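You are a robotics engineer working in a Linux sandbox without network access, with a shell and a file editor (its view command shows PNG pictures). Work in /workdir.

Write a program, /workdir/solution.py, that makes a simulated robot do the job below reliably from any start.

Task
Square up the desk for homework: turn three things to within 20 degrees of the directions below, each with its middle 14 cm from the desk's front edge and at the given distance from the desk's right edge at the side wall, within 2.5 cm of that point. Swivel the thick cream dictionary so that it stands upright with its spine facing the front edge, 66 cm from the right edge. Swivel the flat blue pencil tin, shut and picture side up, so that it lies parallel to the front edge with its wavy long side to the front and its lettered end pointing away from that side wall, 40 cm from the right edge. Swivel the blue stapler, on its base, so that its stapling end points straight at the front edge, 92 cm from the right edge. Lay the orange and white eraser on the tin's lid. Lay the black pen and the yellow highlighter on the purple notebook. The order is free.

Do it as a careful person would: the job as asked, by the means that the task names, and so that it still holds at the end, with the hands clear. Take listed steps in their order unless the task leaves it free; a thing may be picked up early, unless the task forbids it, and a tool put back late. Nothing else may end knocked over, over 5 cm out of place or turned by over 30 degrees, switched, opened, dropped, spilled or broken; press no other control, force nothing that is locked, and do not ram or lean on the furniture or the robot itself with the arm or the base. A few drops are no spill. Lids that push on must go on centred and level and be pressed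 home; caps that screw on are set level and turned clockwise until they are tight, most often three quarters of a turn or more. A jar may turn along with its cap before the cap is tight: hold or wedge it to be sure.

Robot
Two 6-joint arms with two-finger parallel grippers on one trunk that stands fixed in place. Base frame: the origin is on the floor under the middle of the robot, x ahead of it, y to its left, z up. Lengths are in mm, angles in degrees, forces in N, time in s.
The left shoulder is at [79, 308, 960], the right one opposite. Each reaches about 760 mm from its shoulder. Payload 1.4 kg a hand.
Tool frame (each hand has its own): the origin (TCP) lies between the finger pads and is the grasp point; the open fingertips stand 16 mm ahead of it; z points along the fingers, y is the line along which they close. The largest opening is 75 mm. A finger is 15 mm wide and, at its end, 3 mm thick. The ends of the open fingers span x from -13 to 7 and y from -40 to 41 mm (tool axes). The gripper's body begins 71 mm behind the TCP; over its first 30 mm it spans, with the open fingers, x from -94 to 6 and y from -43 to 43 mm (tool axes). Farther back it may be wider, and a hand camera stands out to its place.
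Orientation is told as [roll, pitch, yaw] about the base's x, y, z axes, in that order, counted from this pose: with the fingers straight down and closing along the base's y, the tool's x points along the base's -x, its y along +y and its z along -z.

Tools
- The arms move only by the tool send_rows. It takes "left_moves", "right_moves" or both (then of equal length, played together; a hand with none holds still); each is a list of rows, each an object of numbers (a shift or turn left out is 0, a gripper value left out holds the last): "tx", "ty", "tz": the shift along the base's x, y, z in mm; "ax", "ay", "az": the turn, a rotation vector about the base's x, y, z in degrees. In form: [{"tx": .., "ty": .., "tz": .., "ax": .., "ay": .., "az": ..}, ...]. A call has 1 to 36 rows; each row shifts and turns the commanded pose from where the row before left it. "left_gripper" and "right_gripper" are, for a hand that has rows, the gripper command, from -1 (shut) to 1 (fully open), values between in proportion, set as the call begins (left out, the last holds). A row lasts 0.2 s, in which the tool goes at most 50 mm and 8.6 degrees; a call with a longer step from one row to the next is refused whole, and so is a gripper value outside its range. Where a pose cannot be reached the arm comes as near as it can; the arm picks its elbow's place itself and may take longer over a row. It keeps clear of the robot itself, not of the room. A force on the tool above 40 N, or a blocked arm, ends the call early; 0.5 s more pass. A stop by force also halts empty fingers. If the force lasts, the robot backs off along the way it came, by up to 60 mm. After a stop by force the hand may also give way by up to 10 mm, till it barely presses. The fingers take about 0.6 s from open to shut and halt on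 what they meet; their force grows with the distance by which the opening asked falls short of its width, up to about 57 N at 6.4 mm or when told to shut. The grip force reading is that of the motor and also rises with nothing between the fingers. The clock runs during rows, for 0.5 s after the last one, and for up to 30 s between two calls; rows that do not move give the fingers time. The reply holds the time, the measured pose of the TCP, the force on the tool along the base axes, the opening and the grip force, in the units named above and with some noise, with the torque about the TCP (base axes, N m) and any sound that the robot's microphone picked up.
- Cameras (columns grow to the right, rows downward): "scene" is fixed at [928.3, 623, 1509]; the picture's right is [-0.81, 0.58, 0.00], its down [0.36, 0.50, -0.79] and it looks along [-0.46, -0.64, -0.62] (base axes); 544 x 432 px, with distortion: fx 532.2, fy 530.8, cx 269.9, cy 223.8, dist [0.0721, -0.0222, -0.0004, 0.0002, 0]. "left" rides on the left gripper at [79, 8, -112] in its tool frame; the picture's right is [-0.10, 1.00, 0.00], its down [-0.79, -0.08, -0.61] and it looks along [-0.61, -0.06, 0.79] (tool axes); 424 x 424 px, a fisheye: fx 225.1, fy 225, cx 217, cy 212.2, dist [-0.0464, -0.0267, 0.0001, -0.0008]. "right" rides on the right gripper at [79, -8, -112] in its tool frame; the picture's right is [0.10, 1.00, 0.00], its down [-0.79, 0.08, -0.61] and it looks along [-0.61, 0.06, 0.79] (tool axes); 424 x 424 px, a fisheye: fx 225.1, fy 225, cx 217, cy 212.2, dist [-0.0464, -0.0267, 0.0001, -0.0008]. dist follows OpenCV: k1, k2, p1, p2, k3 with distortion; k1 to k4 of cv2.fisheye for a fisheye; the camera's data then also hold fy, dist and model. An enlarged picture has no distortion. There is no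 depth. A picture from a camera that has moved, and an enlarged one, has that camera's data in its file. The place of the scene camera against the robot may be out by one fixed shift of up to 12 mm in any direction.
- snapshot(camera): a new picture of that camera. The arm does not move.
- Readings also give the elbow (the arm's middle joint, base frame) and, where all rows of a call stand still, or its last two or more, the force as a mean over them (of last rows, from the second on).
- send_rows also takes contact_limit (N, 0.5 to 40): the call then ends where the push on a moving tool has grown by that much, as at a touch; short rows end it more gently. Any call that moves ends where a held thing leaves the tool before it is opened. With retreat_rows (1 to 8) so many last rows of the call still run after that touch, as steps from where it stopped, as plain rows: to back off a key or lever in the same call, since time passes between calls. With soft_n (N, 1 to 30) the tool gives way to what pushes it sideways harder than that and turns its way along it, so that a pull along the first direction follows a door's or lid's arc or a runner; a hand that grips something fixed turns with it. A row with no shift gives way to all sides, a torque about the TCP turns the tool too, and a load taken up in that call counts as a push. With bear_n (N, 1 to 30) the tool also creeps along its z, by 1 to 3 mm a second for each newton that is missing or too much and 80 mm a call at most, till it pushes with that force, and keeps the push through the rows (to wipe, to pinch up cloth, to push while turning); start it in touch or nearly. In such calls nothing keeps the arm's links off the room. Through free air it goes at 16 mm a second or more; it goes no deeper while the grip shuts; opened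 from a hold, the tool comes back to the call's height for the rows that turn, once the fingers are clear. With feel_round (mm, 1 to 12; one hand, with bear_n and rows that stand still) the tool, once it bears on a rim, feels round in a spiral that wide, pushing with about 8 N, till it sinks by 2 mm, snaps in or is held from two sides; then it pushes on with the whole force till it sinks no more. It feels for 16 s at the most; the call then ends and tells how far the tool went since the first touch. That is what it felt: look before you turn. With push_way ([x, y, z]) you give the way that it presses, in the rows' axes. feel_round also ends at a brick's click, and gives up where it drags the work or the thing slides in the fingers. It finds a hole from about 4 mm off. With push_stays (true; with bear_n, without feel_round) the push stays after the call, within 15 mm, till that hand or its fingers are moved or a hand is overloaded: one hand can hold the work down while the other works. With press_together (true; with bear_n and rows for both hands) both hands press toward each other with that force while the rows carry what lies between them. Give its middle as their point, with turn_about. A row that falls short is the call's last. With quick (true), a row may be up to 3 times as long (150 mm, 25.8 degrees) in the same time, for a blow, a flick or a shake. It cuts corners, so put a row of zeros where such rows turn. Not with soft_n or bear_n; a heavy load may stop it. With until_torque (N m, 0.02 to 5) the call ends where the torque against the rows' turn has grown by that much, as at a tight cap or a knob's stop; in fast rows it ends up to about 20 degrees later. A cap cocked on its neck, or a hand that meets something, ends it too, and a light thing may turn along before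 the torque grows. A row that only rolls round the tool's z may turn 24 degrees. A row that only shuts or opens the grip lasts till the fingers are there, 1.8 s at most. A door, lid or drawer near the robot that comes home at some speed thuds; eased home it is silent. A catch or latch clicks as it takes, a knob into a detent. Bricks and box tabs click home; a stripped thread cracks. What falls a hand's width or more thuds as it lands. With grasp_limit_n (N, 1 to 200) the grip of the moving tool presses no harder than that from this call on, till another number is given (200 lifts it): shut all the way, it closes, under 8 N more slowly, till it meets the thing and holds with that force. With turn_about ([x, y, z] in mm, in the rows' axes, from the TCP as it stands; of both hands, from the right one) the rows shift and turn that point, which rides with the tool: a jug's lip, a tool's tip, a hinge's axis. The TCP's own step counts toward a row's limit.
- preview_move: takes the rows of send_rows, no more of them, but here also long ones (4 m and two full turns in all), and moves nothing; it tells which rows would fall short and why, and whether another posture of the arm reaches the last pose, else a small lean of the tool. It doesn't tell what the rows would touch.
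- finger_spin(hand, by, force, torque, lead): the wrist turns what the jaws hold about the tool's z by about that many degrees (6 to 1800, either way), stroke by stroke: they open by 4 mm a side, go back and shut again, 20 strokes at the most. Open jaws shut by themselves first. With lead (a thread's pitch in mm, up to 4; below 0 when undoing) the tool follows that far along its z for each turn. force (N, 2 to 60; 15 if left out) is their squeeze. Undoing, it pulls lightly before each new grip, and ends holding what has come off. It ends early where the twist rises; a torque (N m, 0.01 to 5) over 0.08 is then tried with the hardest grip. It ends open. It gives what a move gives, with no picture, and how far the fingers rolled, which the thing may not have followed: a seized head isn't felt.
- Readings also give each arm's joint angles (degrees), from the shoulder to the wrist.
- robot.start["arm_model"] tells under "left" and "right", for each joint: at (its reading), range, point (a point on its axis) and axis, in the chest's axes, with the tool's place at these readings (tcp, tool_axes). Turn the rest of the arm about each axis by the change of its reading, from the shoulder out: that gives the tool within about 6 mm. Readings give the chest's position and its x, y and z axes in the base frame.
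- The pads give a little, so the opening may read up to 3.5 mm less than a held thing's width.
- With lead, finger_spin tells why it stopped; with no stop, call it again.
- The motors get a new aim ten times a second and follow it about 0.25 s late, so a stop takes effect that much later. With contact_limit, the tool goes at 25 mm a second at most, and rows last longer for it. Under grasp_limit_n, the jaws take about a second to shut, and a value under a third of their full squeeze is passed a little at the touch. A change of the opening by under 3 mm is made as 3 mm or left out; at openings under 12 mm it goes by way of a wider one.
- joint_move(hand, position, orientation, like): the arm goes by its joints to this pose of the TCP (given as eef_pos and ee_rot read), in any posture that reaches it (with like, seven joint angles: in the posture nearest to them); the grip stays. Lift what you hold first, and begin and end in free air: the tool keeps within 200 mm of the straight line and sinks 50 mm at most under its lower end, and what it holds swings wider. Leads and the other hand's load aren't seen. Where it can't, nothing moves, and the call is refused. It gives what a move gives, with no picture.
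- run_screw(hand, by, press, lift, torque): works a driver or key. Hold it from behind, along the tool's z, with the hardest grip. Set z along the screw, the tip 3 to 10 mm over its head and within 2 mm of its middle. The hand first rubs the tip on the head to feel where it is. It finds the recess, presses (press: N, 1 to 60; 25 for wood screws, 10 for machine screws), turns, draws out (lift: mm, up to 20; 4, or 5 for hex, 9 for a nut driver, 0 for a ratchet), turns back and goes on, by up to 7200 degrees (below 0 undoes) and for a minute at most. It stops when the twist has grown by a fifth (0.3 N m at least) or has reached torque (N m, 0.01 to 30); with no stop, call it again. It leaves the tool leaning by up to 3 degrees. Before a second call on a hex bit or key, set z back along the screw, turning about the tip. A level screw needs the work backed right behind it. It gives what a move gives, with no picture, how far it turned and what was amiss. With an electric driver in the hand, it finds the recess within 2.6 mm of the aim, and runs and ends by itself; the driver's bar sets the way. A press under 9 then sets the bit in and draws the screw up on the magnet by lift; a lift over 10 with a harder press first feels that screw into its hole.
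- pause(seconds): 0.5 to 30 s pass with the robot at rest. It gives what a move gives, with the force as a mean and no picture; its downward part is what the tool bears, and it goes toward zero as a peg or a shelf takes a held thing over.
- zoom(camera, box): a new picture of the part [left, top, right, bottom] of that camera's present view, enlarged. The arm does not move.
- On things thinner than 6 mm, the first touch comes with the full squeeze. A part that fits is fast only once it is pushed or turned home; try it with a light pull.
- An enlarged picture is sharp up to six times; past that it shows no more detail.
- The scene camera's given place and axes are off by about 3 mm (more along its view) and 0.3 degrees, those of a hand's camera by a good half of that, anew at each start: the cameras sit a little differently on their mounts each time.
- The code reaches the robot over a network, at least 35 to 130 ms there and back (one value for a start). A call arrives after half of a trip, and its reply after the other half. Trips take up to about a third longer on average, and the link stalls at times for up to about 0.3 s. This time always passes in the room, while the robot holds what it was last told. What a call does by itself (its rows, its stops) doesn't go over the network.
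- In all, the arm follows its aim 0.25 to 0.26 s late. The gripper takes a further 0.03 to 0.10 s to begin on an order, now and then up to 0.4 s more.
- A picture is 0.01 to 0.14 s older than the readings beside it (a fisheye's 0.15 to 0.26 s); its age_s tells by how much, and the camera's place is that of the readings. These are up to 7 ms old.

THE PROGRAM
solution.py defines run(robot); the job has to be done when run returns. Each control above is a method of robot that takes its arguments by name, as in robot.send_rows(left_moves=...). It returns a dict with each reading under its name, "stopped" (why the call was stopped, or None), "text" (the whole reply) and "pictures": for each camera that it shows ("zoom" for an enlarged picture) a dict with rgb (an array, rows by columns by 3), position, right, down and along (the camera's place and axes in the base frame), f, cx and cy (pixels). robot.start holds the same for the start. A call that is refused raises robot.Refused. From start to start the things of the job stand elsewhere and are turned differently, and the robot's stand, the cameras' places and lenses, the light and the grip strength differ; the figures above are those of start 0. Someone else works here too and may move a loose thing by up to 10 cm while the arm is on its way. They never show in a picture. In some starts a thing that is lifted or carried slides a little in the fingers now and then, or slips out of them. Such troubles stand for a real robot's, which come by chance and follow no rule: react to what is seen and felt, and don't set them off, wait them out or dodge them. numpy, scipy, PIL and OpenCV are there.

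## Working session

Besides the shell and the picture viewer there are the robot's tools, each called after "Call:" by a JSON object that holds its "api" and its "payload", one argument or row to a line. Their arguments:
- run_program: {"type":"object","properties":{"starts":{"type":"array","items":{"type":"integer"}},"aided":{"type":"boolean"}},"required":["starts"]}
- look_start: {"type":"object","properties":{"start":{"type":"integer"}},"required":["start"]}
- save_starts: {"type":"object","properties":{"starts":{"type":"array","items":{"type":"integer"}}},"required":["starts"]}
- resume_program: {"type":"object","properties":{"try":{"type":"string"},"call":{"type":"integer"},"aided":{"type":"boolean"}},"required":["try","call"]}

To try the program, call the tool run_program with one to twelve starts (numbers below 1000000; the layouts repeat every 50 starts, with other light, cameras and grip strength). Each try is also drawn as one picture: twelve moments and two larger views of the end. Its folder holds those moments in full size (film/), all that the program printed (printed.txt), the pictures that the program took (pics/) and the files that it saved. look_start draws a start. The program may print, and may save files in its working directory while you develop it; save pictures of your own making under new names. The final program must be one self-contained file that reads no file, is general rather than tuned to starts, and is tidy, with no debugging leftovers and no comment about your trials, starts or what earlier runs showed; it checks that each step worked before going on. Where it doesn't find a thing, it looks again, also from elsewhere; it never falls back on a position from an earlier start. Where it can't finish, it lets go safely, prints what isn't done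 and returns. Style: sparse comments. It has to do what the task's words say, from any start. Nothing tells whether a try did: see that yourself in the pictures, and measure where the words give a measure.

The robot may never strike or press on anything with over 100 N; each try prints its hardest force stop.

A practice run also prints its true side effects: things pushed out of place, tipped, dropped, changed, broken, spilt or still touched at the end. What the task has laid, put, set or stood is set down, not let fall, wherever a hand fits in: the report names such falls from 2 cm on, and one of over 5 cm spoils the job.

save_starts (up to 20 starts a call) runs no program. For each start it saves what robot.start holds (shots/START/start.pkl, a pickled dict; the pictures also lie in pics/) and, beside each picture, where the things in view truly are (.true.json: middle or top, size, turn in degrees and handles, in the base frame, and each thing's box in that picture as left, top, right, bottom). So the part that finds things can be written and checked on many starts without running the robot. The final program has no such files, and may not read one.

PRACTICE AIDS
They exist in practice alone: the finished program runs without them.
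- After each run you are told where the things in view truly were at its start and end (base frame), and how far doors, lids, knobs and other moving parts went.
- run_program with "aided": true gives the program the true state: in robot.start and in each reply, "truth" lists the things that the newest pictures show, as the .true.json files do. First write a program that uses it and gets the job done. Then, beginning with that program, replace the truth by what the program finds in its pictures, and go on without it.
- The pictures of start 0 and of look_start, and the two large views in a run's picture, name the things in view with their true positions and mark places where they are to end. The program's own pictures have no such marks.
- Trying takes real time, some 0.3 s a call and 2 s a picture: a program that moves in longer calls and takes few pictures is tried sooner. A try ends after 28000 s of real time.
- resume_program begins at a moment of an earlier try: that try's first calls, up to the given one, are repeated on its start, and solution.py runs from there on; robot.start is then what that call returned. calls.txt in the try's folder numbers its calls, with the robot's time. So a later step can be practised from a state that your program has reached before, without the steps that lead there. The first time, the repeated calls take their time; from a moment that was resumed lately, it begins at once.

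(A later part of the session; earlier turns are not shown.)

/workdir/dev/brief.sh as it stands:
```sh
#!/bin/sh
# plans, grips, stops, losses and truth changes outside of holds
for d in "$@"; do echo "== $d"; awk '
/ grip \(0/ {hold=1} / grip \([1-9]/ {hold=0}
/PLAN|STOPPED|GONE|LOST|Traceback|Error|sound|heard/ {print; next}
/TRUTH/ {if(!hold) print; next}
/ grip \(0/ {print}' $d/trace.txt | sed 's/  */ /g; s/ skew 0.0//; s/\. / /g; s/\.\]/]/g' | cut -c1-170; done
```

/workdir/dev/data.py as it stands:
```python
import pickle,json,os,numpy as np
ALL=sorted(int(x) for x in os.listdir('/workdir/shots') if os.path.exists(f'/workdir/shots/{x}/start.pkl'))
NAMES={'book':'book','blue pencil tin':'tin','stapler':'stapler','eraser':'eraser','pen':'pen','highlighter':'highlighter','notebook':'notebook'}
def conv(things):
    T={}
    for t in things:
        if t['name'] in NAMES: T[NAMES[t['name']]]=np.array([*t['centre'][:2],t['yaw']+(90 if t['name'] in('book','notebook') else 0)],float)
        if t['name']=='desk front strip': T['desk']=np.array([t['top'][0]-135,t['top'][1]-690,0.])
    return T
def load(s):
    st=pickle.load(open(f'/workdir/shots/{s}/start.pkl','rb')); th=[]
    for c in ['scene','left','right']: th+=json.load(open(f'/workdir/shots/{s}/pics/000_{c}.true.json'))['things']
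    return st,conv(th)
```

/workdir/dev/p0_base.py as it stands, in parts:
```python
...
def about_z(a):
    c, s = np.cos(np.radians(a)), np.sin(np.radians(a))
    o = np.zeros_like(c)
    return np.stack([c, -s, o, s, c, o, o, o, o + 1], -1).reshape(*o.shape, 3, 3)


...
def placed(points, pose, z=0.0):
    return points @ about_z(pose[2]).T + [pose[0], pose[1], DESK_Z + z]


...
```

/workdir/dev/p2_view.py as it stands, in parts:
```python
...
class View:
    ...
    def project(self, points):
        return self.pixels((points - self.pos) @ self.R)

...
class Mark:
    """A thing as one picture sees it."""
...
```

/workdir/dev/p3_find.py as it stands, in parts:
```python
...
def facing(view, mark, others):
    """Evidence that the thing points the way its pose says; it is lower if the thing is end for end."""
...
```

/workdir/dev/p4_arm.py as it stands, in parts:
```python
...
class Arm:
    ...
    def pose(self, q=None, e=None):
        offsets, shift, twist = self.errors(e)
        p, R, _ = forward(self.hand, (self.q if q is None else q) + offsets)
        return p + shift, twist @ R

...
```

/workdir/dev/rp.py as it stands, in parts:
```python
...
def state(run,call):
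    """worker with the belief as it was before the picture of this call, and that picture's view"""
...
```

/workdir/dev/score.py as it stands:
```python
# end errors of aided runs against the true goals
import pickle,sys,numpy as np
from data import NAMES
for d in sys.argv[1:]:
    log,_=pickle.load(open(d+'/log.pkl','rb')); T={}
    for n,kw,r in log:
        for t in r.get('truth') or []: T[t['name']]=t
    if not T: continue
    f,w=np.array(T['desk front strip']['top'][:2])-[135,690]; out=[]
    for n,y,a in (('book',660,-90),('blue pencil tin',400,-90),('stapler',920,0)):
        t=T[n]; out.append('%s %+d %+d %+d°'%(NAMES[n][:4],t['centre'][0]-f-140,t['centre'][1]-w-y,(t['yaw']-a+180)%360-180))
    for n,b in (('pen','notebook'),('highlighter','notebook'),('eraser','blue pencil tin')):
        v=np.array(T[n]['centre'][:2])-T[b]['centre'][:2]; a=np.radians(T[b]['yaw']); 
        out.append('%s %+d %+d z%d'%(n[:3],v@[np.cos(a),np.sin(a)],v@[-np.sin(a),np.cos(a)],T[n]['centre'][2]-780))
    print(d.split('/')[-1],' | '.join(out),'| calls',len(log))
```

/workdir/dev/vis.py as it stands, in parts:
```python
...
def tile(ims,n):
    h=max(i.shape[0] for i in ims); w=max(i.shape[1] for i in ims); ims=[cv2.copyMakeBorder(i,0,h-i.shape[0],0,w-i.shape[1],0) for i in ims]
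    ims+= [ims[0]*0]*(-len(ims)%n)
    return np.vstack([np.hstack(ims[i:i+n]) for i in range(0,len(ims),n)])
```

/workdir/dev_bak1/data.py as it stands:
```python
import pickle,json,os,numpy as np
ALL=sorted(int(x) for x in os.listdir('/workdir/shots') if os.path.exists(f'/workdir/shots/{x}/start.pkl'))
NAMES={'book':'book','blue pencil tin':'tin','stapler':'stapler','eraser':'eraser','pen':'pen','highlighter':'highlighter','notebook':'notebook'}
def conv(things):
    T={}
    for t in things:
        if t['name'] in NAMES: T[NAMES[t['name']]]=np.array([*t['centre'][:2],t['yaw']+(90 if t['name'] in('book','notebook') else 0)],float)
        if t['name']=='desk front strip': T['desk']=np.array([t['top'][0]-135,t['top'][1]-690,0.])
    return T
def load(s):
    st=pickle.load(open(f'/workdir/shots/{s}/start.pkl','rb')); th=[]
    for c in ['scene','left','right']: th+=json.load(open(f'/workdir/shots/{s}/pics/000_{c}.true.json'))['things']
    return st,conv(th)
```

Call:
{"api": "run_program", "payload": {
  "starts": [13,14,15,16,17,19,57,61],
  "aided": true
}}

```text
start 13: the program ran to its end; ended at 243 s after 124 calls; force stops 0; side effects: none; picture: runs/011_start13/film.png
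truly, at the start (base frame, mm): book middle [457.0, 253.0, 887.0], turned -45.0 degrees; desk front strip top [505.0, 190.0, 780.0], turned -90.0 degrees; stapler middle [420.0, 450.0, 796.0], turned -50.0 degrees; highlighter middle [405.0, -169.0, 788.0], turned -100.0 degrees; notebook middle [567.0, -350.0, 786.0], turned -3.0 degrees; blue pencil tin middle [529.0, -82.0, 791.0], turned -40.0 degrees; eraser middle [400.0, 51.0, 786.0], turned 172.0 degrees; pen middle [411.0, -346.0, 785.0], turned 74.0 degrees; stapler arm middle [421.0, 449.0, 821.0], turned to -0.0 degrees (shut 0.0, open 9.0); highlighter cap middle [396.0, -216.0, 788.0], turned -101.0 degrees; pencil tin lid middle [530.0, -80.0, 804.0], turned to -0.0 degrees (shut 0.0, open 130.0)
truly, at the end (base frame, mm): book middle [509.0, 170.0, 887.0], turned -90.0 degrees; desk front strip top [505.0, 190.0, 780.0], turned -90.0 degrees; stapler middle [509.0, 421.0, 796.0], turned 0.0 degrees; highlighter middle [546.0, -342.0, 801.0], turned -91.0 degrees; notebook middle [567.0, -350.0, 786.0], turned -3.0 degrees; blue pencil tin middle [504.0, -97.0, 791.0], turned -90.0 degrees; eraser middle [506.0, -93.0, 811.0], turned -90.0 degrees; pen middle [592.0, -344.0, 798.0], turned 102.0 degrees; pencil tin lid middle [506.0, -96.0, 804.0], turned to -0.0 degrees (shut 0.0, open 130.0); stapler arm middle [511.0, 421.0, 821.0], turned to -0.0 degrees (shut 0.0, open 9.0)
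truly, parts that move: stapler arm turns from 0 (shut) to 9 (open) degrees: -0 at the start, -0 to -0 on the way, -0 at the end; pencil tin lid turns from 0 (shut) to 130 (open) degrees: -0 at the start, -0 to 0.1 on the way, -0 at the end; top drawer unit drawer slides from 0 (shut) to 445 (open) mm: 0 at the start, 0 to 0 on the way, 0 at the end; dark brown magazine cover turns from 0 (shut) to 180 (open) degrees: -0 at the start, -0 to -0 on the way, -0 at the end; navy magazine cover turns from 0 (shut) to 180 (open) degrees: -0 at the start, -0 to -0 on the way, -0 at the end; thick reading book cover turns from 0 (shut) to 180 (open) degrees: -0 at the start, -0 to -0 on the way, -0 at the end; backpack zip pull turns from 0 (shut) to 175 (open) degrees: 25 at the start, 25 to 25 on the way, 25 at the end; document case lid turns from 0 (shut) to 175 (open) degrees: -0 at the start, -0 to -0 on the way, -0 at the end
Done.
calls 125 pics 36 cpu 26

start 14: the program ran to its end; ended at 217 s after 118 calls; force stops 0; side effects: none; picture: runs/011_start14/film.png
truly, at the start (base frame, mm): book middle [614.0, 106.0, 887.0], turned -45.0 degrees; desk front strip top [505.0, 90.0, 780.0], turned -90.0 degrees; stapler middle [607.0, 407.0, 796.0], turned -50.0 degrees; highlighter middle [405.0, -269.0, 788.0], turned -100.0 degrees; notebook middle [569.0, -441.0, 786.0], turned 113.0 degrees; blue pencil tin middle [529.0, -182.0, 791.0], turned -40.0 degrees; eraser middle [430.0, -36.0, 786.0], turned -2.0 degrees; pen middle [414.0, -425.0, 785.0], turned -86.0 degrees; highlighter cap middle [396.0, -317.0, 788.0], turned -101.0 degrees; pencil tin lid middle [530.0, -180.0, 804.0], turned to -0.0 degrees (shut 0.0, open 130.0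); stapler arm middle [608.0, 406.0, 821.0], turned to -0.0 degrees (shut 0.0, open 9.0)
truly, at the end (base frame, mm): book middle [512.0, 51.0, 887.0], turned -90.0 degrees; desk front strip top [505.0, 90.0, 780.0], turned -90.0 degrees; stapler middle [512.0, 320.0, 796.0], turned 0.0 degrees; highlighter middle [564.0, -410.0, 801.0], turned -156.0 degrees; notebook middle [569.0, -441.0, 786.0], turned 113.0 degrees; blue pencil tin middle [512.0, -204.0, 791.0], turned -91.0 degrees; eraser middle [511.0, -207.0, 811.0], turned 89.0 degrees; pen middle [578.0, -465.0, 798.0], turned 23.0 degrees; pencil tin lid middle [513.0, -203.0, 804.0], turned to -0.0 degrees (shut 0.0, open 130.0); stapler arm middle [514.0, 320.0, 821.0], turned to -0.0 degrees (shut 0.0, open 9.0); highlighter cap middle [519.0, -429.0, 801.0], turned -155.0 degrees
truly, parts that move: pencil tin lid turns from 0 (shut) to 130 (open) degrees: -0 at the start, -0 to -0 on the way, -0 at the end; stapler arm turns from 0 (shut) to 9 (open) degrees: -0 at the start, -0 to -0 on the way, -0 at the end; top drawer unit drawer slides from 0 (shut) to 445 (open) mm: 0 at the start, 0 to 0 on the way, 0 at the end; dark brown magazine cover turns from 0 (shut) to 180 (open) degrees: -0 at the start, -0 to -0 on the way, -0 at the end; navy magazine cover turns from 0 (shut) to 180 (open) degrees: -0 at the start, -0 to -0 on the way, -0 at the end; white basketball magazine cover turns from 0 (shut) to 180 (open) degrees: -0 at the start, -0 to -0 on the way, -0 at the end; thick reading book cover turns from 0 (shut) to 180 (open) degrees: -0 at the start, -0 to -0 on the way, -0 at the end; backpack zip pull turns from 0 (shut) to 175 (open) degrees: 25 at the start, 24.9 to 25 on the way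, 24.9 at the end
Done.
calls 119 pics 36 cpu 26

start 15: the program ran to its end; ended at 221 s after 122 calls; force stops 0; side effects: none; picture: runs/011_start15/film.png
truly, at the start (base frame, mm): book middle [491.0, 77.0, 887.0], turned -45.0 degrees; desk front strip top [555.0, 90.0, 780.0], turned -90.0 degrees; stapler middle [531.0, 438.0, 796.0], turned -50.0 degrees; highlighter middle [455.0, -269.0, 788.0], turned -100.0 degrees; notebook middle [615.0, -454.0, 786.0], turned -104.0 degrees; blue pencil tin middle [579.0, -182.0, 791.0], turned -40.0 degrees; eraser middle [502.0, -47.0, 786.0], turned -172.0 degrees; pen middle [462.0, -460.0, 785.0], turned -84.0 degrees; stapler arm middle [532.0, 437.0, 821.0], turned to -0.0 degrees (shut 0.0, open 9.0); highlighter cap middle [446.0, -317.0, 788.0], turned -101.0 degrees; pencil tin lid middle [580.0, -180.0, 804.0], turned to -0.0 degrees (shut 0.0, open 130.0)
truly, at the end (base frame, mm): book middle [557.0, 58.0, 887.0], turned -90.0 degrees; desk front strip top [555.0, 90.0, 780.0], turned -90.0 degrees; stapler middle [561.0, 320.0, 796.0], turned -1.0 degrees; highlighter middle [623.0, -431.0, 801.0], turned -178.0 degrees; notebook middle [617.0, -458.0, 786.0], turned -104.0 degrees; blue pencil tin middle [555.0, -200.0, 791.0], turned -90.0 degrees; eraser middle [553.0, -195.0, 811.0], turned -90.0 degrees; pen middle [610.0, -484.0, 798.0], turned -14.0 degrees; stapler arm middle [563.0, 320.0, 821.0], turned to -0.0 degrees (shut 0.0, open 9.0); pencil tin lid middle [556.0, -199.0, 804.0], turned to -0.0 degrees (shut 0.0, open 130.0)
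truly, parts that move: stapler arm turns from 0 (shut) to 9 (open) degrees: -0 at the start, -0 to -0 on the way, -0 at the end; pencil tin lid turns from 0 (shut) to 130 (open) degrees: -0 at the start, -0 to 0.1 on the way, -0 at the end; top drawer unit drawer slides from 0 (shut) to 445 (open) mm: 0 at the start, 0 to 0 on the way, 0 at the end; dark brown magazine cover turns from 0 (shut) to 180 (open) degrees: -0 at the start, -0 to -0 on the way, -0 at the end; navy magazine cover turns from 0 (shut) to 180 (open) degrees: -0 at the start, -0 to -0 on the way, -0 at the end; thick reading book cover turns from 0 (shut) to 180 (open) degrees: -0 at the start, -0 to -0 on the way, -0 at the end; backpack zip pull turns from 0 (shut) to 175 (open) degrees: 25 at the start, 25 to 25 on the way, 25 at the end; green exercise book cover turns from 0 (shut) to 180 (open) degrees: -0 at the start, -0 to -0 on the way, -0 at the end
Done.
calls 123 pics 36 cpu 26

start 16: the program ran to its end; ended at 245 s after 127 calls; force stops 0; side effects: none; picture: runs/011_start16/film.png
truly, at the start (base frame, mm): book middle [610.0, 99.0, 887.0], turned -45.0 degrees; desk front strip top [505.0, 140.0, 780.0], turned -90.0 degrees; stapler middle [595.0, 266.0, 796.0], turned -50.0 degrees; highlighter middle [405.0, -219.0, 788.0], turned -100.0 degrees; notebook middle [583.0, -386.0, 786.0], turned 180.0 degrees; blue pencil tin middle [529.0, -132.0, 791.0], turned -40.0 degrees; eraser middle [419.0, 3.0, 786.0], turned -163.0 degrees; pen middle [427.0, -375.0, 785.0], turned 95.0 degrees; highlighter cap middle [396.0, -267.0, 788.0], turned -101.0 degrees; pencil tin lid middle [530.0, -130.0, 804.0], turned to -0.0 degrees (shut 0.0, open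 130.0); stapler arm middle [596.0, 265.0, 821.0], turned to -0.0 degrees (shut 0.0, open 9.0)
truly, at the end (base frame, mm): book middle [515.0, 100.0, 887.0], turned -91.0 degrees; desk front strip top [505.0, 140.0, 780.0], turned -90.0 degrees; stapler middle [519.0, 368.0, 796.0], turned -2.0 degrees; highlighter middle [553.0, -380.0, 801.0], turned -87.0 degrees; notebook middle [583.0, -386.0, 786.0], turned 180.0 degrees; blue pencil tin middle [506.0, -153.0, 791.0], turned -91.0 degrees; eraser middle [507.0, -151.0, 811.0], turned -91.0 degrees; pen middle [603.0, -390.0, 798.0], turned 104.0 degrees; pencil tin lid middle [508.0, -152.0, 804.0], turned to -0.0 degrees (shut 0.0, open 130.0); stapler arm middle [521.0, 368.0, 821.0], turned to -0.0 degrees (shut 0.0, open 9.0); highlighter cap middle [552.0, -428.0, 801.0], turned -90.0 degrees
truly, parts that move: pencil tin lid turns from 0 (shut) to 130 (open) degrees: -0 at the start, -0 to -0 on the way, -0 at the end; stapler arm turns from 0 (shut) to 9 (open) degrees: -0 at the start, -0 to 0.2 on the way, -0 at the end; top drawer unit drawer slides from 0 (shut) to 445 (open) mm: 0 at the start, 0 to 0 on the way, 0 at the end; dark brown magazine cover turns from 0 (shut) to 180 (open) degrees: -0 at the start, -0 to -0 on the way, -0 at the end; navy magazine cover turns from 0 (shut) to 180 (open) degrees: -0 at the start, -0 to -0 on the way, -0 at the end; thick reading book cover turns from 0 (shut) to 180 (open) degrees: -0 at the start, -0 to -0 on the way, -0 at the end; middle drawer unit drawer slides from 0 (shut) to 445 (open) mm: 0 at the start, 0 to 0 on the way, 0 at the end; backpack zip pull turns from 0 (shut) to 175 (open) degrees: 25 at the start, 25 to 25 on the way, 25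 at the end
Done.
calls 128 pics 38 cpu 29

start 17: the program ran to its end; ended at 228 s after 127 calls; force stops 0; side effects: none; picture: runs/011_start17/film.png
truly, at the start (base frame, mm): book middle [457.0, 198.0, 887.0], turned -45.0 degrees; desk front strip top [455.0, 140.0, 780.0], turned -90.0 degrees; stapler middle [455.0, 458.0, 796.0], turned -50.0 degrees; highlighter middle [355.0, -219.0, 788.0], turned -100.0 degrees; notebook middle [540.0, -390.0, 786.0], turned -90.0 degrees; blue pencil tin middle [479.0, -132.0, 791.0], turned -40.0 degrees; eraser middle [346.0, 36.0, 786.0], turned 46.0 degrees; pen middle [367.0, -453.0, 785.0], turned -56.0 degrees; highlighter cap middle [346.0, -267.0, 788.0], turned -101.0 degrees; stapler arm middle [456.0, 457.0, 821.0], turned to -0.0 degrees (shut 0.0, open 9.0); pencil tin lid middle [480.0, -130.0, 804.0], turned to -0.0 degrees (shut 0.0, open 130.0)
truly, at the end (base frame, mm): book middle [456.0, 122.0, 887.0], turned -90.0 degrees; desk front strip top [455.0, 140.0, 780.0], turned -90.0 degrees; stapler middle [458.0, 372.0, 796.0], turned 0.0 degrees; highlighter middle [545.0, -364.0, 801.0], turned 179.0 degrees; notebook middle [540.0, -390.0, 786.0], turned -90.0 degrees; blue pencil tin middle [459.0, -146.0, 791.0], turned -90.0 degrees; eraser middle [458.0, -148.0, 811.0], turned 90.0 degrees; pen middle [534.0, -426.0, 797.0], turned -1.0 degrees; pencil tin lid middle [461.0, -145.0, 804.0], turned to -0.0 degrees (shut 0.0, open 130.0); stapler arm middle [459.0, 372.0, 821.0], turned to -0.0 degrees (shut 0.0, open 9.0); highlighter cap middle [497.0, -364.0, 801.0], turned -179.0 degrees
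truly, parts that move: stapler arm turns from 0 (shut) to 9 (open) degrees: -0 at the start, -0 to -0 on the way, -0 at the end; pencil tin lid turns from 0 (shut) to 130 (open) degrees: -0 at the start, -0 to 0.1 on the way, -0 at the end; top drawer unit drawer slides from 0 (shut) to 445 (open) mm: 0 at the start, 0 to 0 on the way, 0 at the end; dark brown magazine cover turns from 0 (shut) to 180 (open) degrees: -0 at the start, -0 to -0 on the way, -0 at the end; navy magazine cover turns from 0 (shut) to 180 (open) degrees: -0 at the start, -0 to -0 on the way, -0 at the end; white basketball magazine cover turns from 0 (shut) to 180 (open) degrees: -0 at the start, -0 to -0 on the way, -0 at the end; thick reading book cover turns from 0 (shut) to 180 (open) degrees: -0 at the start, -0 to -0 on the way, -0 at the end; backpack zip pull turns from 0 (shut) to 175 (open) degrees: 25 at the start, 25 to 25 on the way, 25 at the end
Done.
calls 128 pics 39 cpu 26

start 19: the program ran to its end; ended at 235 s after 135 calls; force stops 0; side effects: none; picture: runs/011_start19/film.png
truly, at the start (base frame, mm): book middle [620.0, 95.0, 887.0], turned -45.0 degrees; desk front strip top [505.0, 140.0, 780.0], turned -90.0 degrees; stapler middle [626.0, 304.0, 796.0], turned -50.0 degrees; highlighter middle [405.0, -219.0, 788.0], turned -100.0 degrees; notebook middle [566.0, -410.0, 786.0], turned -73.0 degrees; blue pencil tin middle [547.0, -157.0, 791.0], turned -40.0 degrees; eraser middle [415.0, 10.0, 786.0], turned -90.0 degrees; pen middle [420.0, -400.0, 785.0], turned -90.0 degrees; highlighter cap middle [396.0, -267.0, 788.0], turned -101.0 degrees; pencil tin lid middle [548.0, -155.0, 804.0], turned to -0.0 degrees (shut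 0.0, open 130.0); stapler arm middle [627.0, 303.0, 821.0], turned to -0.0 degrees (shut 0.0, open 9.0)
truly, at the end (base frame, mm): book middle [511.0, 104.0, 887.0], turned -90.0 degrees; desk front strip top [505.0, 140.0, 780.0], turned -90.0 degrees; stapler middle [510.0, 361.0, 796.0], turned 0.0 degrees; highlighter middle [564.0, -382.0, 801.0], turned -162.0 degrees; notebook middle [566.0, -410.0, 786.0], turned -73.0 degrees; blue pencil tin middle [511.0, -157.0, 791.0], turned -90.0 degrees; eraser middle [509.0, -176.0, 811.0], turned -90.0 degrees; pen middle [570.0, -440.0, 798.0], turned 2.0 degrees; pencil tin lid middle [512.0, -156.0, 804.0], turned to -0.0 degrees (shut 0.0, open 130.0); stapler arm middle [512.0, 361.0, 821.0], turned to -0.0 degrees (shut 0.0, open 9.0); highlighter cap middle [518.0, -397.0, 801.0], turned -162.0 degrees
truly, parts that move: pencil tin lid turns from 0 (shut) to 130 (open) degrees: -0 at the start, -0 to -0 on the way, -0 at the end; stapler arm turns from 0 (shut) to 9 (open) degrees: -0 at the start, -0 to -0 on the way, -0 at the end; top drawer unit drawer slides from 0 (shut) to 445 (open) mm: 0 at the start, 0 to 0 on the way, 0 at the end; dark brown magazine cover turns from 0 (shut) to 180 (open) degrees: -0 at the start, -0 to -0 on the way, -0 at the end; navy magazine cover turns from 0 (shut) to 180 (open) degrees: -0 at the start, -0 to -0 on the way, -0 at the end; thick reading book cover turns from 0 (shut) to 180 (open) degrees: -0 at the start, -0 to -0 on the way, -0 at the end; backpack zip pull turns from 0 (shut) to 175 (open) degrees: 25 at the start, 25 to 25 on the way, 25 at the end; white basketball magazine cover turns from 0 (shut) to 180 (open) degrees: -0 at the start, -0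 to -0 on the way, -0 at the end
Done.
calls 136 pics 43 cpu 29

start 57: the program ran to its end; ended at 207 s after 114 calls; force stops 0; side effects: none; picture: runs/011_start57/film.png
truly, at the start (base frame, mm): book middle [460.0, 240.0, 887.0], turned -45.0 degrees; desk front strip top [455.0, 190.0, 780.0], turned -90.0 degrees; stapler middle [441.0, 450.0, 796.0], turned -50.0 degrees; highlighter middle [355.0, -169.0, 788.0], turned -100.0 degrees; notebook middle [528.0, -376.0, 786.0], turned -178.0 degrees; blue pencil tin middle [499.0, -27.0, 791.0], turned -40.0 degrees; eraser middle [344.0, 110.0, 786.0], turned 79.0 degrees; pen middle [401.0, -315.0, 785.0], turned -89.0 degrees; highlighter cap middle [346.0, -217.0, 788.0], turned -101.0 degrees; stapler arm middle [442.0, 449.0, 821.0], turned to -0.0 degrees (shut 0.0, open 9.0); pencil tin lid middle [500.0, -25.0, 804.0], turned to -0.0 degrees (shut 0.0, open 130.0)
truly, at the end (base frame, mm): book middle [459.0, 166.0, 887.0], turned -90.0 degrees; desk front strip top [455.0, 190.0, 780.0], turned -90.0 degrees; stapler middle [457.0, 421.0, 796.0], turned -1.0 degrees; highlighter middle [502.0, -363.0, 801.0], turned -99.0 degrees; notebook middle [528.0, -376.0, 786.0], turned -178.0 degrees; blue pencil tin middle [459.0, -91.0, 791.0], turned -90.0 degrees; eraser middle [461.0, -93.0, 811.0], turned 90.0 degrees; pen middle [544.0, -373.0, 798.0], turned -88.0 degrees; stapler arm middle [458.0, 420.0, 821.0], turned to -0.0 degrees (shut 0.0, open 9.0); pencil tin lid middle [461.0, -90.0, 804.0], turned to -0.0 degrees (shut 0.0, open 130.0); highlighter cap middle [492.0, -411.0, 801.0], turned -102.0 degrees
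truly, parts that move: stapler arm turns from 0 (shut) to 9 (open) degrees: -0 at the start, -0 to -0 on the way, -0 at the end; pencil tin lid turns from 0 (shut) to 130 (open) degrees: -0 at the start, -0 to 0.2 on the way, -0 at the end; top drawer unit drawer slides from 0 (shut) to 445 (open) mm: 0 at the start, 0 to 0 on the way, 0 at the end; dark brown magazine cover turns from 0 (shut) to 180 (open) degrees: -0 at the start, -0 to -0 on the way, -0 at the end; navy magazine cover turns from 0 (shut) to 180 (open) degrees: -0 at the start, -0 to -0 on the way, -0 at the end; thick reading book cover turns from 0 (shut) to 180 (open) degrees: -0 at the start, -0 to -0 on the way, -0 at the end; middle drawer unit drawer slides from 0 (shut) to 445 (open) mm: 0 at the start, 0 to 0 on the way, 0 at the end; backpack zip pull turns from 0 (shut) to 175 (open) degrees: 25 at the start, 25 to 25 on the way, 25 at the end
Done.
calls 115 pics 36 cpu 26

start 61: the program ran to its end; ended at 214 s after 115 calls; force stops 0; side effects: none; picture: runs/011_start61/film.png
truly, at the start (base frame, mm): book middle [505.0, 2.0, 887.0], turned -45.0 degrees; desk front strip top [455.0, 90.0, 780.0], turned -90.0 degrees; stapler middle [433.0, 350.0, 796.0], turned -50.0 degrees; highlighter middle [355.0, -269.0, 788.0], turned -100.0 degrees; notebook middle [526.0, -470.0, 786.0], turned -174.0 degrees; blue pencil tin middle [479.0, -182.0, 791.0], turned -40.0 degrees; eraser middle [341.0, -5.0, 786.0], turned 74.0 degrees; pen middle [362.0, -473.0, 785.0], turned 54.0 degrees; stapler arm middle [434.0, 349.0, 821.0], turned to -0.0 degrees (shut 0.0, open 9.0); highlighter cap middle [346.0, -317.0, 788.0], turned -101.0 degrees; pencil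 tin lid middle [480.0, -180.0, 804.0], turned to -0.0 degrees (shut 0.0, open 130.0)
truly, at the end (base frame, mm): book middle [455.0, 56.0, 887.0], turned -90.0 degrees; desk front strip top [455.0, 90.0, 780.0], turned -90.0 degrees; stapler middle [457.0, 317.0, 796.0], turned -1.0 degrees; highlighter middle [501.0, -457.0, 801.0], turned -96.0 degrees; notebook middle [526.0, -470.0, 786.0], turned -174.0 degrees; blue pencil tin middle [459.0, -198.0, 791.0], turned -91.0 degrees; eraser middle [462.0, -199.0, 811.0], turned 90.0 degrees; pen middle [541.0, -451.0, 798.0], turned 94.0 degrees; stapler arm middle [459.0, 317.0, 821.0], turned to -0.0 degrees (shut 0.0, open 9.0); pencil tin lid middle [460.0, -198.0, 804.0], turned to -0.0 degrees (shut 0.0, open 130.0); highlighter cap middle [494.0, -505.0, 801.0], turned -98.0 degrees; lead's small plug middle [652.0, 555.0, 788.0], turned 0.0 degrees
truly, parts that move: stapler arm turns from 0 (shut) to 9 (open) degrees: -0 at the start, -0 to -0 on the way, -0 at the end; pencil tin lid turns from 0 (shut) to 130 (open) degrees: -0 at the start, -0 to -0 on the way, -0 at the end; top drawer unit drawer slides from 0 (shut) to 445 (open) mm: 0 at the start, 0 to 0 on the way, 0 at the end; dark brown magazine cover turns from 0 (shut) to 180 (open) degrees: -0 at the start, -0 to -0 on the way, -0 at the end; navy magazine cover turns from 0 (shut) to 180 (open) degrees: -0 at the start, -0 to -0 on the way, -0 at the end; thick reading book cover turns from 0 (shut) to 180 (open) degrees: -0 at the start, -0 to -0 on the way, -0 at the end; backpack zip pull turns from 0 (shut) to 175 (open) degrees: 25 at the start, 25 to 25 on the way, 25 at the end; white basketball magazine cover turns from 0 (shut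) to 180 (open) degrees: -0 at the start, -0 to -0 on the way, -0 at the end
Done.
calls 116 pics 36 cpu 26
```

```bash
cd /workdir/dev; python3 score.py ../runs/011_*; cd ..; sh dev/brief.sh runs/011_* | grep -v "^[0-9]* grip" | cut -c1-140
```

```text
011_start13 book -1 +10 +0° | tin -6 +3 +0° | stap -1 +1 +0° | pen +24 +7 z18 | hig -21 +6 z21 | era -4 +2 z31 | calls 125
011_start14 book +2 -9 +0° | tin +2 -4 -1° | stap +2 +0 +0° | pen -25 +1 z18 | hig +30 -7 z21 | era +3 +0 z31 | calls 119
011_start15 book -3 -2 +0° | tin -5 +0 +0° | stap +1 +0 -1° | pen +26 +0 z18 | hig -27 +0 z21 | era -5 -1 z31 | calls 123
011_start16 book +5 -10 -1° | tin -4 -3 -1° | stap +9 -2 -2° | pen -20 +3 z18 | hig +30 -5 z21 | era -2 +0 z31 | calls 128
011_start17 book -4 +12 +0° | tin -1 +4 +0° | stap -2 +2 +0° | pen +36 -6 z17 | hig -26 +5 z21 | era +2 -1 z31 | calls 128
011_start19 book +1 -6 +0° | tin +1 -7 +0° | stap +0 -9 +0° | pen +29 -4 z18 | hig -27 +6 z21 | era +19 -2 z31 | calls 136
011_start57 book -1 +6 +0° | tin -1 +9 +0° | stap -3 +1 -1° | pen -16 -2 z18 | hig +25 -13 z21 | era +2 +1 z31 | calls 115
011_start61 book -5 -4 +0° | tin -1 +2 -1° | stap -3 -3 -1° | pen -16 -17 z18 | hig +23 -15 z21 | era +0 +3 z31 | calls 116
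== runs/011_start13
1 look scene des:0.94/87 boo:0.84/99 not:0.99/79 tin:0.94/51 sta:0.98/25 hig:0.98/27 pen:0.97/26 LOST ['eraser'] 
5 PLAN highlighter right lean 5 tip [5 0 0] cost 0.6 [ 397.3 -178 78.9 0 ] -> [ 537.3 -352.4 87 13 ]
23 PLAN pen right lean 20 tip [0 0 0] cost 3.0 [ 400.5 -353.1 73.6 0 ] -> [ 586.7 -347.7 102.2 13 ]
42 PLAN tin left lean 35 tip [-60 2 5] cost 1.3 [522.5 -83.4 319.7 0 ] -> [ 504.1 -100.9 269.6 0 ]
60 PLAN eraser right lean 15 tip [-3 0 0] cost 1.3 [395.5 48.8 171.6 0 ] -> [502.5 -98.8 269.5 25 ]
81 PLAN book left lean 35 tip [ 0 0 175] cost 0.8 [454.5 250.8 43.8 0 ] -> [507.1 158.8 -0.3 0 ]
103 PLAN stapler left lean 10 tip [20 0 4] cost 0.7 [418.4 448.4 309.4 0 ] -> [508.3 418.2 359.7 0 ]
119 PLAN none []
124 PLAN none []
== runs/011_start14
1 look scene des:0.92/122 boo:0.90/121 not:0.98/55 tin:0.96/42 sta:0.99/49 hig:0.97/20 pen:0.98/17 LOST ['eraser'] 
2 look scene des:0.80/65 boo*:0.97/42 not:0.98/149 tin:0.99/116 hig:0.94/53 pen:0.86/47 LOST ['eraser'] [624.4 97.7 45.3 0 ] 
5 PLAN highlighter right lean 20 tip [5 0 0] cost 0.6 [ 411.6 -282 79.8 0 ] -> [ 565.6 -419.6 23.8 13 ]
22 PLAN pen right lean 20 tip [0 0 0] cost 4.8 [ 423.3 -428.1 94 0 ] -> [ 585.4 -467.5 203.6 13 ]
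32 TRUTH pen [ 414 -425 785 -86] -> [ 412 -425 785 -86]
41 PLAN tin right lean 10 tip [25 2 5] cost 1.3 [ 537.3 -186.3 320.3 0 ] -> [ 516.3 -208.8 270.2 0 ]
57 PLAN eraser right lean 15 tip [-3 0 0] cost 1.3 [436.9 -41.3 -1.2 0 ] -> [ 518 -210.4 89.7 25 ]
67 TRUTH eraser [430 -36 786 -2] -> [430 -39 786 -2]
76 PLAN book right lean 60 tip [-24 0 175] cost 3.4 [619.5 100.1 45.3 0 ] -> [516.5 51.5 0.1 0 ]
96 PLAN stapler left lean 35 tip [-35 0 4] cost 2.3 [612.3 403.7 309.5 0 ] -> [515.2 312.1 360.2 0 ]
113 PLAN none []
118 PLAN none []
== runs/011_start15
1 look scene des:0.94/109 boo:0.93/103 not:1.00/64 tin:0.97/54 sta:0.99/44 hig:0.97/24 pen:0.99/21 LOST ['eraser'] 
2 look scene des:0.96/77 not:0.99/153 tin:0.98/113 hig:0.90/57 pen:0.94/50 LOST ['eraser'] [494.3 82.5 44.8 0 ] 
5 PLAN highlighter right lean 25 tip [5 0 0] cost 1.0 [ 456.7 -271.2 79.5 0 ] -> [ 617.4 -426.9 1.4 13 ]
24 PLAN pen right lean 25 tip [0 0 0] cost 1.6 [ 466.6 -454.2 95.9 0 ] -> [ 610.3 -478.4 166.2 13 ]
41 PLAN tin right lean 5 tip [-60 2 5] cost 1.4 [ 582.6 -176.1 320.3 0 ] -> [ 562 -196.4 270.2 0 ]
57 PLAN eraser right lean 10 tip [-3 0 0] cost 5.1 [503.9 -41.7 188.9 0 ] -> [ 561.6 -193.1 270.5 25 ]
67 TRUTH eraser [ 502 -47 786 -172] -> [ 503 -50 786 -172]
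75 PLAN stapler left lean 20 tip [20 0 4] cost 0.9 [534.6 443.1 309.9 0 ] -> [564.9 323.4 360 0 ]
94 PLAN book right lean 50 tip [-24 0 175] cost 5.7 [495.9 80.2 45.6 0 ] -> [564.1 62.9 -0 0 ]
117 PLAN none []
122 PLAN none []
== runs/011_start16
1 look scene des:0.97/120 boo:0.88/127 not:0.90/74 tin:0.94/63 sta:0.99/50 hig:0.96/28 pen:0.91/25 LOST ['eraser'] 
2 look scene des:0.95/79 boo:0.93/42 not:0.93/150 tin:0.95/117 hig:0.98/57 pen:0.80/51 LOST ['eraser'] [600.4 266.2 309.8 0 ] 
5 PLAN highlighter right lean 10 tip [5 0 0] cost 0.8 [ 405.8 -224.1 79.5 0 ] -> [ 556.5 -384.6 89.4 13 ]
15 TRUTH highlighter [ 405 -219 788 -100] -> [ 407 -219 789 162]
23 PLAN pen right lean 30 tip [0 0 0] cost 2.0 [ 427.8 -383.9 95.5 0 ] -> [ 610.9 -398.9 104.7 13 ]
42 PLAN tin right lean 5 tip [-60 2 5] cost 2.5 [ 531 -129.8 320 0 ] -> [ 512 -150 269.9 0 ]
59 PLAN eraser right lean 15 tip [-3 0 0] cost 1.0 [421.3 4.3 196.9 0 ] -> [ 509.4 -148.5 269.6 25 ]
77 PLAN stapler left lean 20 tip [-10 0 4] cost 0.7 [597.9 267.5 309.6 0 ] -> [514.6 370.3 359.8 0 ]
96 PLAN book left lean 85 tip [-12 0 175] cost 8.7 [611.2 101.2 45.9 0 ] -> [513.1 110.3 -0 0 ]
98 GONE {'book'}
108 TRUTH book [610 99 887 45] -> [612 97 888 45]
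121 PLAN none []
126 PLAN none []
== runs/011_start17
1 look scene des:0.84/92 boo:0.82/119 not:1.00/87 tin:0.98/51 sta:0.87/27 hig:0.92/31 pen:0.95/31 LOST ['eraser'] 
2 look scene des:0.87/103 not:0.97/164 tin:0.98/98 hig:0.97/58 pen:0.93/57 LOST ['eraser'] [453.7 446.4 309.1 0 ] 
5 PLAN highlighter right lean 15 tip [5 0 0] cost 0.6 [ 354.4 -232.2 79.5 0 ] -> [ 539.1 -374.4 0 13 ]
21 PLAN pen right lean 20 tip [0 0 0] cost 0.7 [ 365.6 -456.2 124.1 0 ] -> [ 538.8 -424.7 179.9 13 ]
32 TRUTH pen [ 367 -453 785 -56] -> [ 364 -455 784 -56]
40 PLAN tin left lean 30 tip [-60 2 5] cost 1.0 [ 479.3 -137.5 320 0 ] -> [ 460.3 -155.3 269.9 0 ]
58 PLAN eraser right lean 15 tip [-3 0 0] cost 0.8 [347.7 29.9 45.4 0 ] -> [ 460.2 -152.7 90 25 ]
62 TRUTH eraser [346 36 786 46] -> [360 -58 786 41]
66 PLAN eraser right lean 15 tip [-3 0 0] cost 0.8 [361.5 -63.8 40.1 0 ] -> [ 460.3 -151.2 89.9 25 ]
76 TRUTH eraser [360 -58 786 41] -> [362 -59 786 40]
84 PLAN book left lean 40 tip [ 0 0 175] cost 1.3 [458.5 191.1 45 0 ] -> [461.9 104.5 -0.1 0 ]
105 PLAN stapler left lean 15 tip [20 0 4] cost 0.7 [457.4 450.8 309 0 ] -> [463.1 364 359.9 0 ]
122 PLAN none []
127 PLAN none []
== runs/011_start19
1 look scene des:0.93/109 boo:0.93/117 not:0.99/68 tin:0.94/56 sta:0.98/43 hig:0.96/26 pen:0.97/24 LOST ['eraser'] 
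2 look scene des:0.87/75 not:1.00/156 tin:0.92/98 hig:0.98/60 pen:0.86/54 LOST ['eraser'] [621.3 297.4 309.5 0 ] 
3 look scene des:0.95/131 boo:0.90/234 not:0.99/78 tin:0.90/126 hig:0.97/59 pen:0.85/53 LOST ['eraser'] [621.8 297.5 309.5 0 ] 
4 look scene des:0.97/139 boo:0.90/234 tin:0.87/54 sta*:0.94/85 hig:0.99/23 LOST ['eraser'] [622.4 297.5 309.4 0 ] 
5 look scene des:1.00/119 boo:0.89/221 sta:0.92/92 LOST ['eraser'] 
5 PLAN highlighter right lean 20 tip [5 0 0] cost 0.6 [ 398.3 -229.2 79.2 0 ] -> [ 552.6 -393.8 16.9 13 ]
13 TRUTH highlighter [ 405 -219 788 -100] -> [ 403 -218 788 171]
21 PLAN pen right lean 15 tip [0 0 0] cost 4.1 [ 414.4 -401.2 89.8 0 ] -> [ 560 -444 181.8 13 ]
40 PLAN tin right lean 15 tip [25 2 5] cost 3.1 [ 543 -161.4 319.7 0 ] -> [ 505.5 -157.7 269.6 0 ]
54 PLAN eraser right lean 15 tip [-3 0 0] cost 0.3 [410.3 4 266.3 0 ] -> [ 504.6 -162 269.6 25 ]
57 PLAN eraser right lean 15 tip [-3 0 0] cost 0.3 [410.7 27.3 89.5 0 ] -> [ 504.6 -160.2 89.5 25 ]
64 PLAN eraser right lean 15 tip [-3 0 0] cost 0.3 [410.5 4.8 269.6 0 ] -> [ 504.6 -160 269.6 25 ]
71 PLAN book right lean 60 tip [-24 0 175] cost 3.4 [616.3 89 44.9 0 ] -> [507.2 102.3 -0.5 0 ]
92 PLAN stapler left lean 30 tip [-35 0 4] cost 1.6 [624.7 300 308.8 0 ] -> [509 362.4 359.6 0 ]
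111 PLAN eraser right lean 35 tip [-3 0 0] cost 1.0 [411.3 27.6 89.6 0 ] -> [ 505.2 -159.9 89.5 25 ]
130 PLAN none []
135 PLAN none []
== runs/011_start57
1 look scene des:0.98/110 boo:0.92/112 not:0.99/88 tin:0.98/56 sta:0.97/31 hig:0.95/30 pen:0.98/30 LOST ['eraser'] 
2 look scene des:0.99/110 not:0.99/166 tin:0.99/69 hig:0.81/58 pen:0.80/56 LOST ['eraser'] [446.8 444.3 309.4 0 ] 
5 PLAN highlighter right lean 0 tip [5 0 0] cost 1.1 [ 354.9 -176.7 79.1 0 ] -> [ 499.4 -372.1 76.9 13 ]
21 PLAN pen right lean 10 tip [0 0 0] cost 1.7 [ 401.6 -313.2 91.4 0 ] -> [ 549.1 -376.1 91.9 13 ]
37 PLAN tin left lean 15 tip [-60 2 5] cost 0.5 [499.7 -29.2 319.7 0 ] -> [ 460.9 -100.8 269.6 0 ]
54 PLAN eraser right lean 20 tip [-3 0 0] cost 0.6 [347.2 106.2 78.9 0 ] -> [463.7 -95 90.3 25 ]
74 PLAN book left lean 35 tip [ 0 0 175] cost 0.8 [463 235.4 44.8 0 ] -> [464.2 158.2 -0.5 0 ]
96 PLAN stapler left lean 15 tip [20 0 4] cost 0.6 [445.6 445.9 308.6 0 ] -> [464.9 418 359.6 0 ]
109 PLAN none ['pen']
114 PLAN none []
== runs/011_start61
1 look scene des:0.95/104 boo:0.93/114 not:0.92/56 tin:0.94/33 sta:0.99/46 hig:0.75/17 pen:0.87/15 LOST ['eraser'] 
2 look scene des:0.85/52 boo:0.96/140 not:0.98/146 tin:0.98/88 hig:0.65/44 pen:0.79/40 LOST ['eraser'] [431.8 365.9 310.4 0 ] 
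5 PLAN highlighter right lean 0 tip [5 0 0] cost 1.1 [ 354 -268.6 79.6 0 ] -> [ 499.3 -456.7 81.5 13 ]
21 PLAN pen right lean 15 tip [0 0 0] cost 2.0 [ 352.4 -475.9 54.9 0 ] -> [ 547.7 -458.5 96.7 13 ]
30 TRUTH pen [ 362 -473 785 54] -> [ 360 -471 785 53]
38 PLAN tin right lean 10 tip [70 2 5] cost 1.3 [ 478.8 -174.3 320 0 ] -> [ 459.7 -190.4 270.2 0 ]
55 PLAN eraser right lean 5 tip [-3 0 0] cost 0.8 [340.1 3.6 72.5 0 ] -> [ 457.5 -191.1 89.7 25 ]
66 TRUTH eraser [341 -5 786 74] -> [344 -6 786 73]
74 PLAN book right lean 45 tip [ 0 0 175] cost 1.1 [503.4 8.5 45.4 0 ] -> [459.3 69.4 0.1 0 ]
93 PLAN stapler left lean 15 tip [20 0 4] cost 0.6 [432 359.3 309.7 0 ] -> [458.7 329.8 360.2 0 ]
103 TRUTH stapler [433 350 796 -50] -> [430 348 796 -51]
110 PLAN none []
115 PLAN none []
```

```bash
cd /workdir; awk '($1>=52 && $1<=71)||($1>=110&&$1<=131)' runs/011_start19/trace.txt | grep -v move | sed 's/  */ /g' | cut -c1-170; echo; awk '$1>=88' runs/011_start57/trace.txt | grep -v move | sed 's/  */ /g' | cut -c1-170; cd dev; python3 rp.py ../runs/011_start19 57 59 61 64
```

```text
54 look right des:1.00/42 not:0.94/49 tin*:0.97/102 hig:0.99/25 pen:0.83/14 [ 504.6 -162. -90.4 0. ] dz 93.2
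54 PLAN eraser right lean 15 tip [-3. 0. 0.] skew 0.0 cost 0.3 [410.3 4. 266.3 0. ] -> [ 504.6 -162. 269.6 25. ]
57 look right des:0.99/68 boo:0.95/67 tin:0.99/42 era*:0.93/25 [410.7 27.3 89.5 0. ] dz 84.0
57 PLAN eraser right lean 15 tip [-3. 0. 0.] skew 0.0 cost 0.3 [410.7 27.3 89.5 0. ] -> [ 504.6 -160.2 89.5 25. ]
59 look right des:0.87/69 boo:0.96/79 tin:0.99/32 sta:0.82/6 era*:0.93/30 [410.9 27.2 89.7 0. ] dz 87.6
61 look right des:0.82/50 boo:0.94/69 tin:0.99/28 era*:0.96/37 [410.8 4.8 269.6 0. ] dz 40.8
64 look right des:0.86/69 boo:0.96/75 tin:0.99/30 sta:0.89/6 era*:0.95/29 [410.5 4.8 269.6 0. ] dz 82.9
64 PLAN eraser right lean 15 tip [-3. 0. 0.] skew 0.0 cost 0.3 [410.5 4.8 269.6 0. ] -> [ 504.6 -160. 269.6 25. ]
66 look right des:0.97/68 boo:0.96/77 tin:0.99/39 era*:0.91/24 [411. 4.4 269.4 0. ] dz 82.8
68 look right des:0.81/49 boo:0.95/66 tin:0.98/38 era*:0.96/32 [411.2 27.2 89.6 0. ] dz 42.9
71 look right des:0.97/69 boo:0.96/78 tin:0.98/40 era*:0.94/28 [411.2 27.3 89.6 0. ] dz 85.3
71 PLAN book right lean 60 tip [-24. 0. 175.] skew 0.0 cost 3.4 [616.3 89. 44.9 0. ] -> [507.2 102.3 -0.5 0. ]
111 look left des:1.00/84 boo:0.94/110 sta*:0.92/46 [510.4 359.7 -0.5 0. ] dz 126.7
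111 PLAN eraser right lean 35 tip [-3. 0. 0.] skew 0.0 cost 1.0 [411.3 27.6 89.6 0. ] -> [ 505.2 -159.9 89.5 25. ]
114 look right des:0.99/62 boo:0.89/85 tin:0.99/23 era*:0.93/28 [411.1 27.7 89.5 0. ] dz 80.7
116 look right des:0.98/53 boo:0.96/87 tin:0.96/27 era*:0.80/31 [410.9 27.3 89.6 0. ] dz 38.6
121 look right des:0.98/45 boo:0.99/68 tin:0.97/24 era:0.41/29 dz 13.2
122 grip (0, 25) 21.0 21.8
123 TRUTH eraser [416. 10. 786. -91.] -> [414. 8. 821. -90.]
124 TRUTH eraser [414. 8. 821. -90.] -> [ 508. -176. 825. -89.]
125 look right des:1.00/43 tin*:0.90/116 [ 505.2 -160.6 -90.7 0. ] dz 51.3
126 TRUTH eraser [ 508. -176. 825. -89.] -> [ 509. -176. 811. -90.]
127 grip (41,) 40.9 0.0
130 look right des:1.00/47 boo:0.88/58 tin:0.98/100 era*:0.94/30 [ 503.4 -159.4 89.4 25. ] dz 105.5
130 PLAN none []

88 TRUTH book [460. 240. 888. 45.] -> [460. 168. 888. 0.]
90 TRUTH book [460. 167. 888. 0.] -> [459. 165. 889. 0.]
93 TRUTH book [458. 164. 889. 0.] -> [459. 166. 887. 0.]
93 grip (75,) 74.8 0.1
96 look left boo*:0.84/128 not:0.95/20 tin:0.97/51 sta:0.97/20 hig:0.99/6 pen:0.98/14 era:0.92/13 [466.8 161.8 -0.1 0. ] dz 283.8
96 PLAN stapler left lean 15 tip [20. 0. 4.] skew 0.0 cost 0.6 [445.6 445.9 308.6 0. ] -> [464.9 418. 359.6 0. ]
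98 look left des:1.00/73 boo:0.74/29 sta*:0.92/75 [445.9 446.2 309.3 0. ] dz 132.7
100 look left des:0.98/70 boo:0.81/21 sta*:0.87/93 [445.6 446.8 309.7 0. ] dz 87.1
103 look left des:1.00/60 sta:0.80/105 dz 19.7
104 grip (0, 25) 37.5 21.9
105 TRUTH stapler [440. 449. 796. -51.] -> [457. 421. 796. -1.]
106 grip (75,) 74.5 0.0
109 look left des:0.96/27 boo:0.87/90 sta*:0.74/72 [461.9 418.7 -0.8 0. ] dz 130.2
109 PLAN none ['pen']
111 look scene des:0.98/112 not:0.99/166 tin*:0.95/99 hig*:0.88/66 pen*:0.80/63 era*:0.89/26 [ 498.4 -372.5 77.1 13. ] 
112 look scene des:1.00/105 boo*:0.83/175 not:0.99/72 tin*:0.96/120 hig*:0.86/21 pen*:0.84/23 era*:0.86/27 [ 498.3 -371.9 77.4 13. ] 
113 look scene des:1.00/97 boo*:0.84/239 tin*:0.99/46 sta*:0.93/75 [ 498.3 -371.9 77.4 13. ] 
114 look scene des:1.00/107 boo*:0.81/255 sta*:0.92/80 [ 498.2 -372. 77.4 13. ] 
114 PLAN none []
```

```bash
cd /workdir; grep -n "pen" runs/011_start57/trace.txt | grep -v move | sed 's/  */ /g' | cut -c1-170 | sed -n 6,30p; cd dev; cat > t23.py <<'E'
from rp import *
ims=[]
for c in (57,59,61,64,66,68,71,114,116,130):
    w,view,log,views=state('../runs/011_start19',c); v=[v for v in views if v[0]==c][-1]; view.pos,view.R=v[2],v[3]
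    M=[Mark(n,p[:3],p[3]) for n,p in v[4].items()]; m=next(m for m in M if m.name=='eraser')
    uv=view.project(placed(np.array([[0,0,6.]]),m.pose,m.z))[0]; k=3.2
    im=np.clip(255*(view.rgb/255)**.75,0,255).astype(np.uint8)[:,:,::-1]; A=np.array([[k,0,160-k*uv[0]],[0,k,160-k*uv[1]]]); im=cv2.warpAffine(im,A,(320,320),flags=cv2.INTER_CUBIC)
    m2=Mark('eraser',m.pose+np.r_[2*(about_z(m.pose[2])@m.shape.middle)[:2],180],m.z)
    O=[o for o in M if o is not m]
    print(c,m.pose,round(facing(view,m,O),2),round(facing(view,m2,O),2),v[8]['eraser']); ims.append(im)
cv2.imwrite('../v/m.png',tile(ims,5))
E
python3 t23.py
```

```text
10:7 look right des:0.92/67 not:0.97/29 tin:0.98/22 hig*:0.98/53 pen:0.88/41 [ 354.8 -175.5 79. 0. ] dz 87.0
12:9 look right des:0.93/48 not:0.95/23 tin:0.95/14 hig*:0.99/83 pen:0.79/34 [ 354.5 -176.5 79.1 0. ] dz 47.6
15:12 look right des:0.96/46 not:0.84/9 tin:0.93/14 hig:0.98/96 pen:0.81/32 dz 16.4
21:16 look right des:0.97/45 not*:0.88/159 pen:0.94/55 [ 524.3 -377.3 91.8 0. ] dz 48.7
27:21 look right des:0.99/59 not:0.90/131 hig*:0.98/52 pen:0.91/45 [ 500.8 -370.1 77.2 13. ] dz 101.3
28:21 PLAN pen right lean 10 tip [0. 0. 0.] skew 0.0 cost 1.7 [ 401.6 -313.2 91.4 0. ] -> [ 549.1 -376.1 91.9 13. ]
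30:23 look right des:0.99/51 not:0.94/91 hig:0.95/51 pen*:0.80/52 [ 401.6 -314.2 91.3 0. ] dz 85.4
32:25 look right des:1.00/53 not:0.90/83 hig:0.89/42 pen*:0.81/72 [ 401.5 -315.4 91.2 0. ] dz 38.1
35:28 look right des:1.00/53 not:0.94/74 hig:0.86/40 pen:0.76/76 dz 17.6
37:30 TRUTH pen [ 401. -315. 785. -88.] -> [ 399. -315. 822. -88.]
39:31 TRUTH pen [ 399. -315. 822. -88.] -> [ 545. -373. 825. -88.]
42:33 TRUTH pen [ 545. -373. 825. -88.] -> [ 545. -373. 798. -88.]
47:37 look right des:0.98/34 not:0.99/137 hig:0.99/58 pen*:0.90/44 [ 711.2 -373.1 80.9 0. ] dz 95.6
118:96 look left boo*:0.84/128 not:0.95/20 tin:0.97/51 sta:0.97/20 hig:0.99/6 pen:0.98/14 era:0.92/13 [466.8 161.8 -0.1 0. ] dz 283.8
134:109 PLAN none ['pen']
136:111 look scene des:0.98/112 not:0.99/166 tin*:0.95/99 hig*:0.88/66 pen*:0.80/63 era*:0.89/26 [ 498.4 -372.5 77.1 13. ] 
137:112 look scene des:1.00/105 boo*:0.83/175 not:0.99/72 tin*:0.96/120 hig*:0.86/21 pen*:0.84/23 era*:0.86/27 [ 498.3 -371.9 77.4 13. ] 
57 [410.7  27.3  89.5] 0.59 -0.63 0.03294034366320753
59 [410.9  27.2  89.7] -0.03 -0.02 0.02164355880530724
61 [410.8   4.8 269.6] 0.13 -0.15 0.2514698236431367
64 [410.5   4.8 269.6] -0.02 -0.04 0.27083191825383063
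66 [411.    4.4 269.4] -0.13 0.12 0.04897897919641006
68 [411.2  27.2  89.6] 0.27 -0.3 0.5290366895614015
71 [411.2  27.3  89.6] 0.36 -0.37 1.2515219625246545
114 [411.1  27.7  89.5] 0.67 -0.66 2.568107828165661
116 [410.9  27.3  89.6] 1.0 -1.0 2.568107828165661
130 [ 503.4 -159.4   89.4] -1.0 1.0 0.5551070842853152
```

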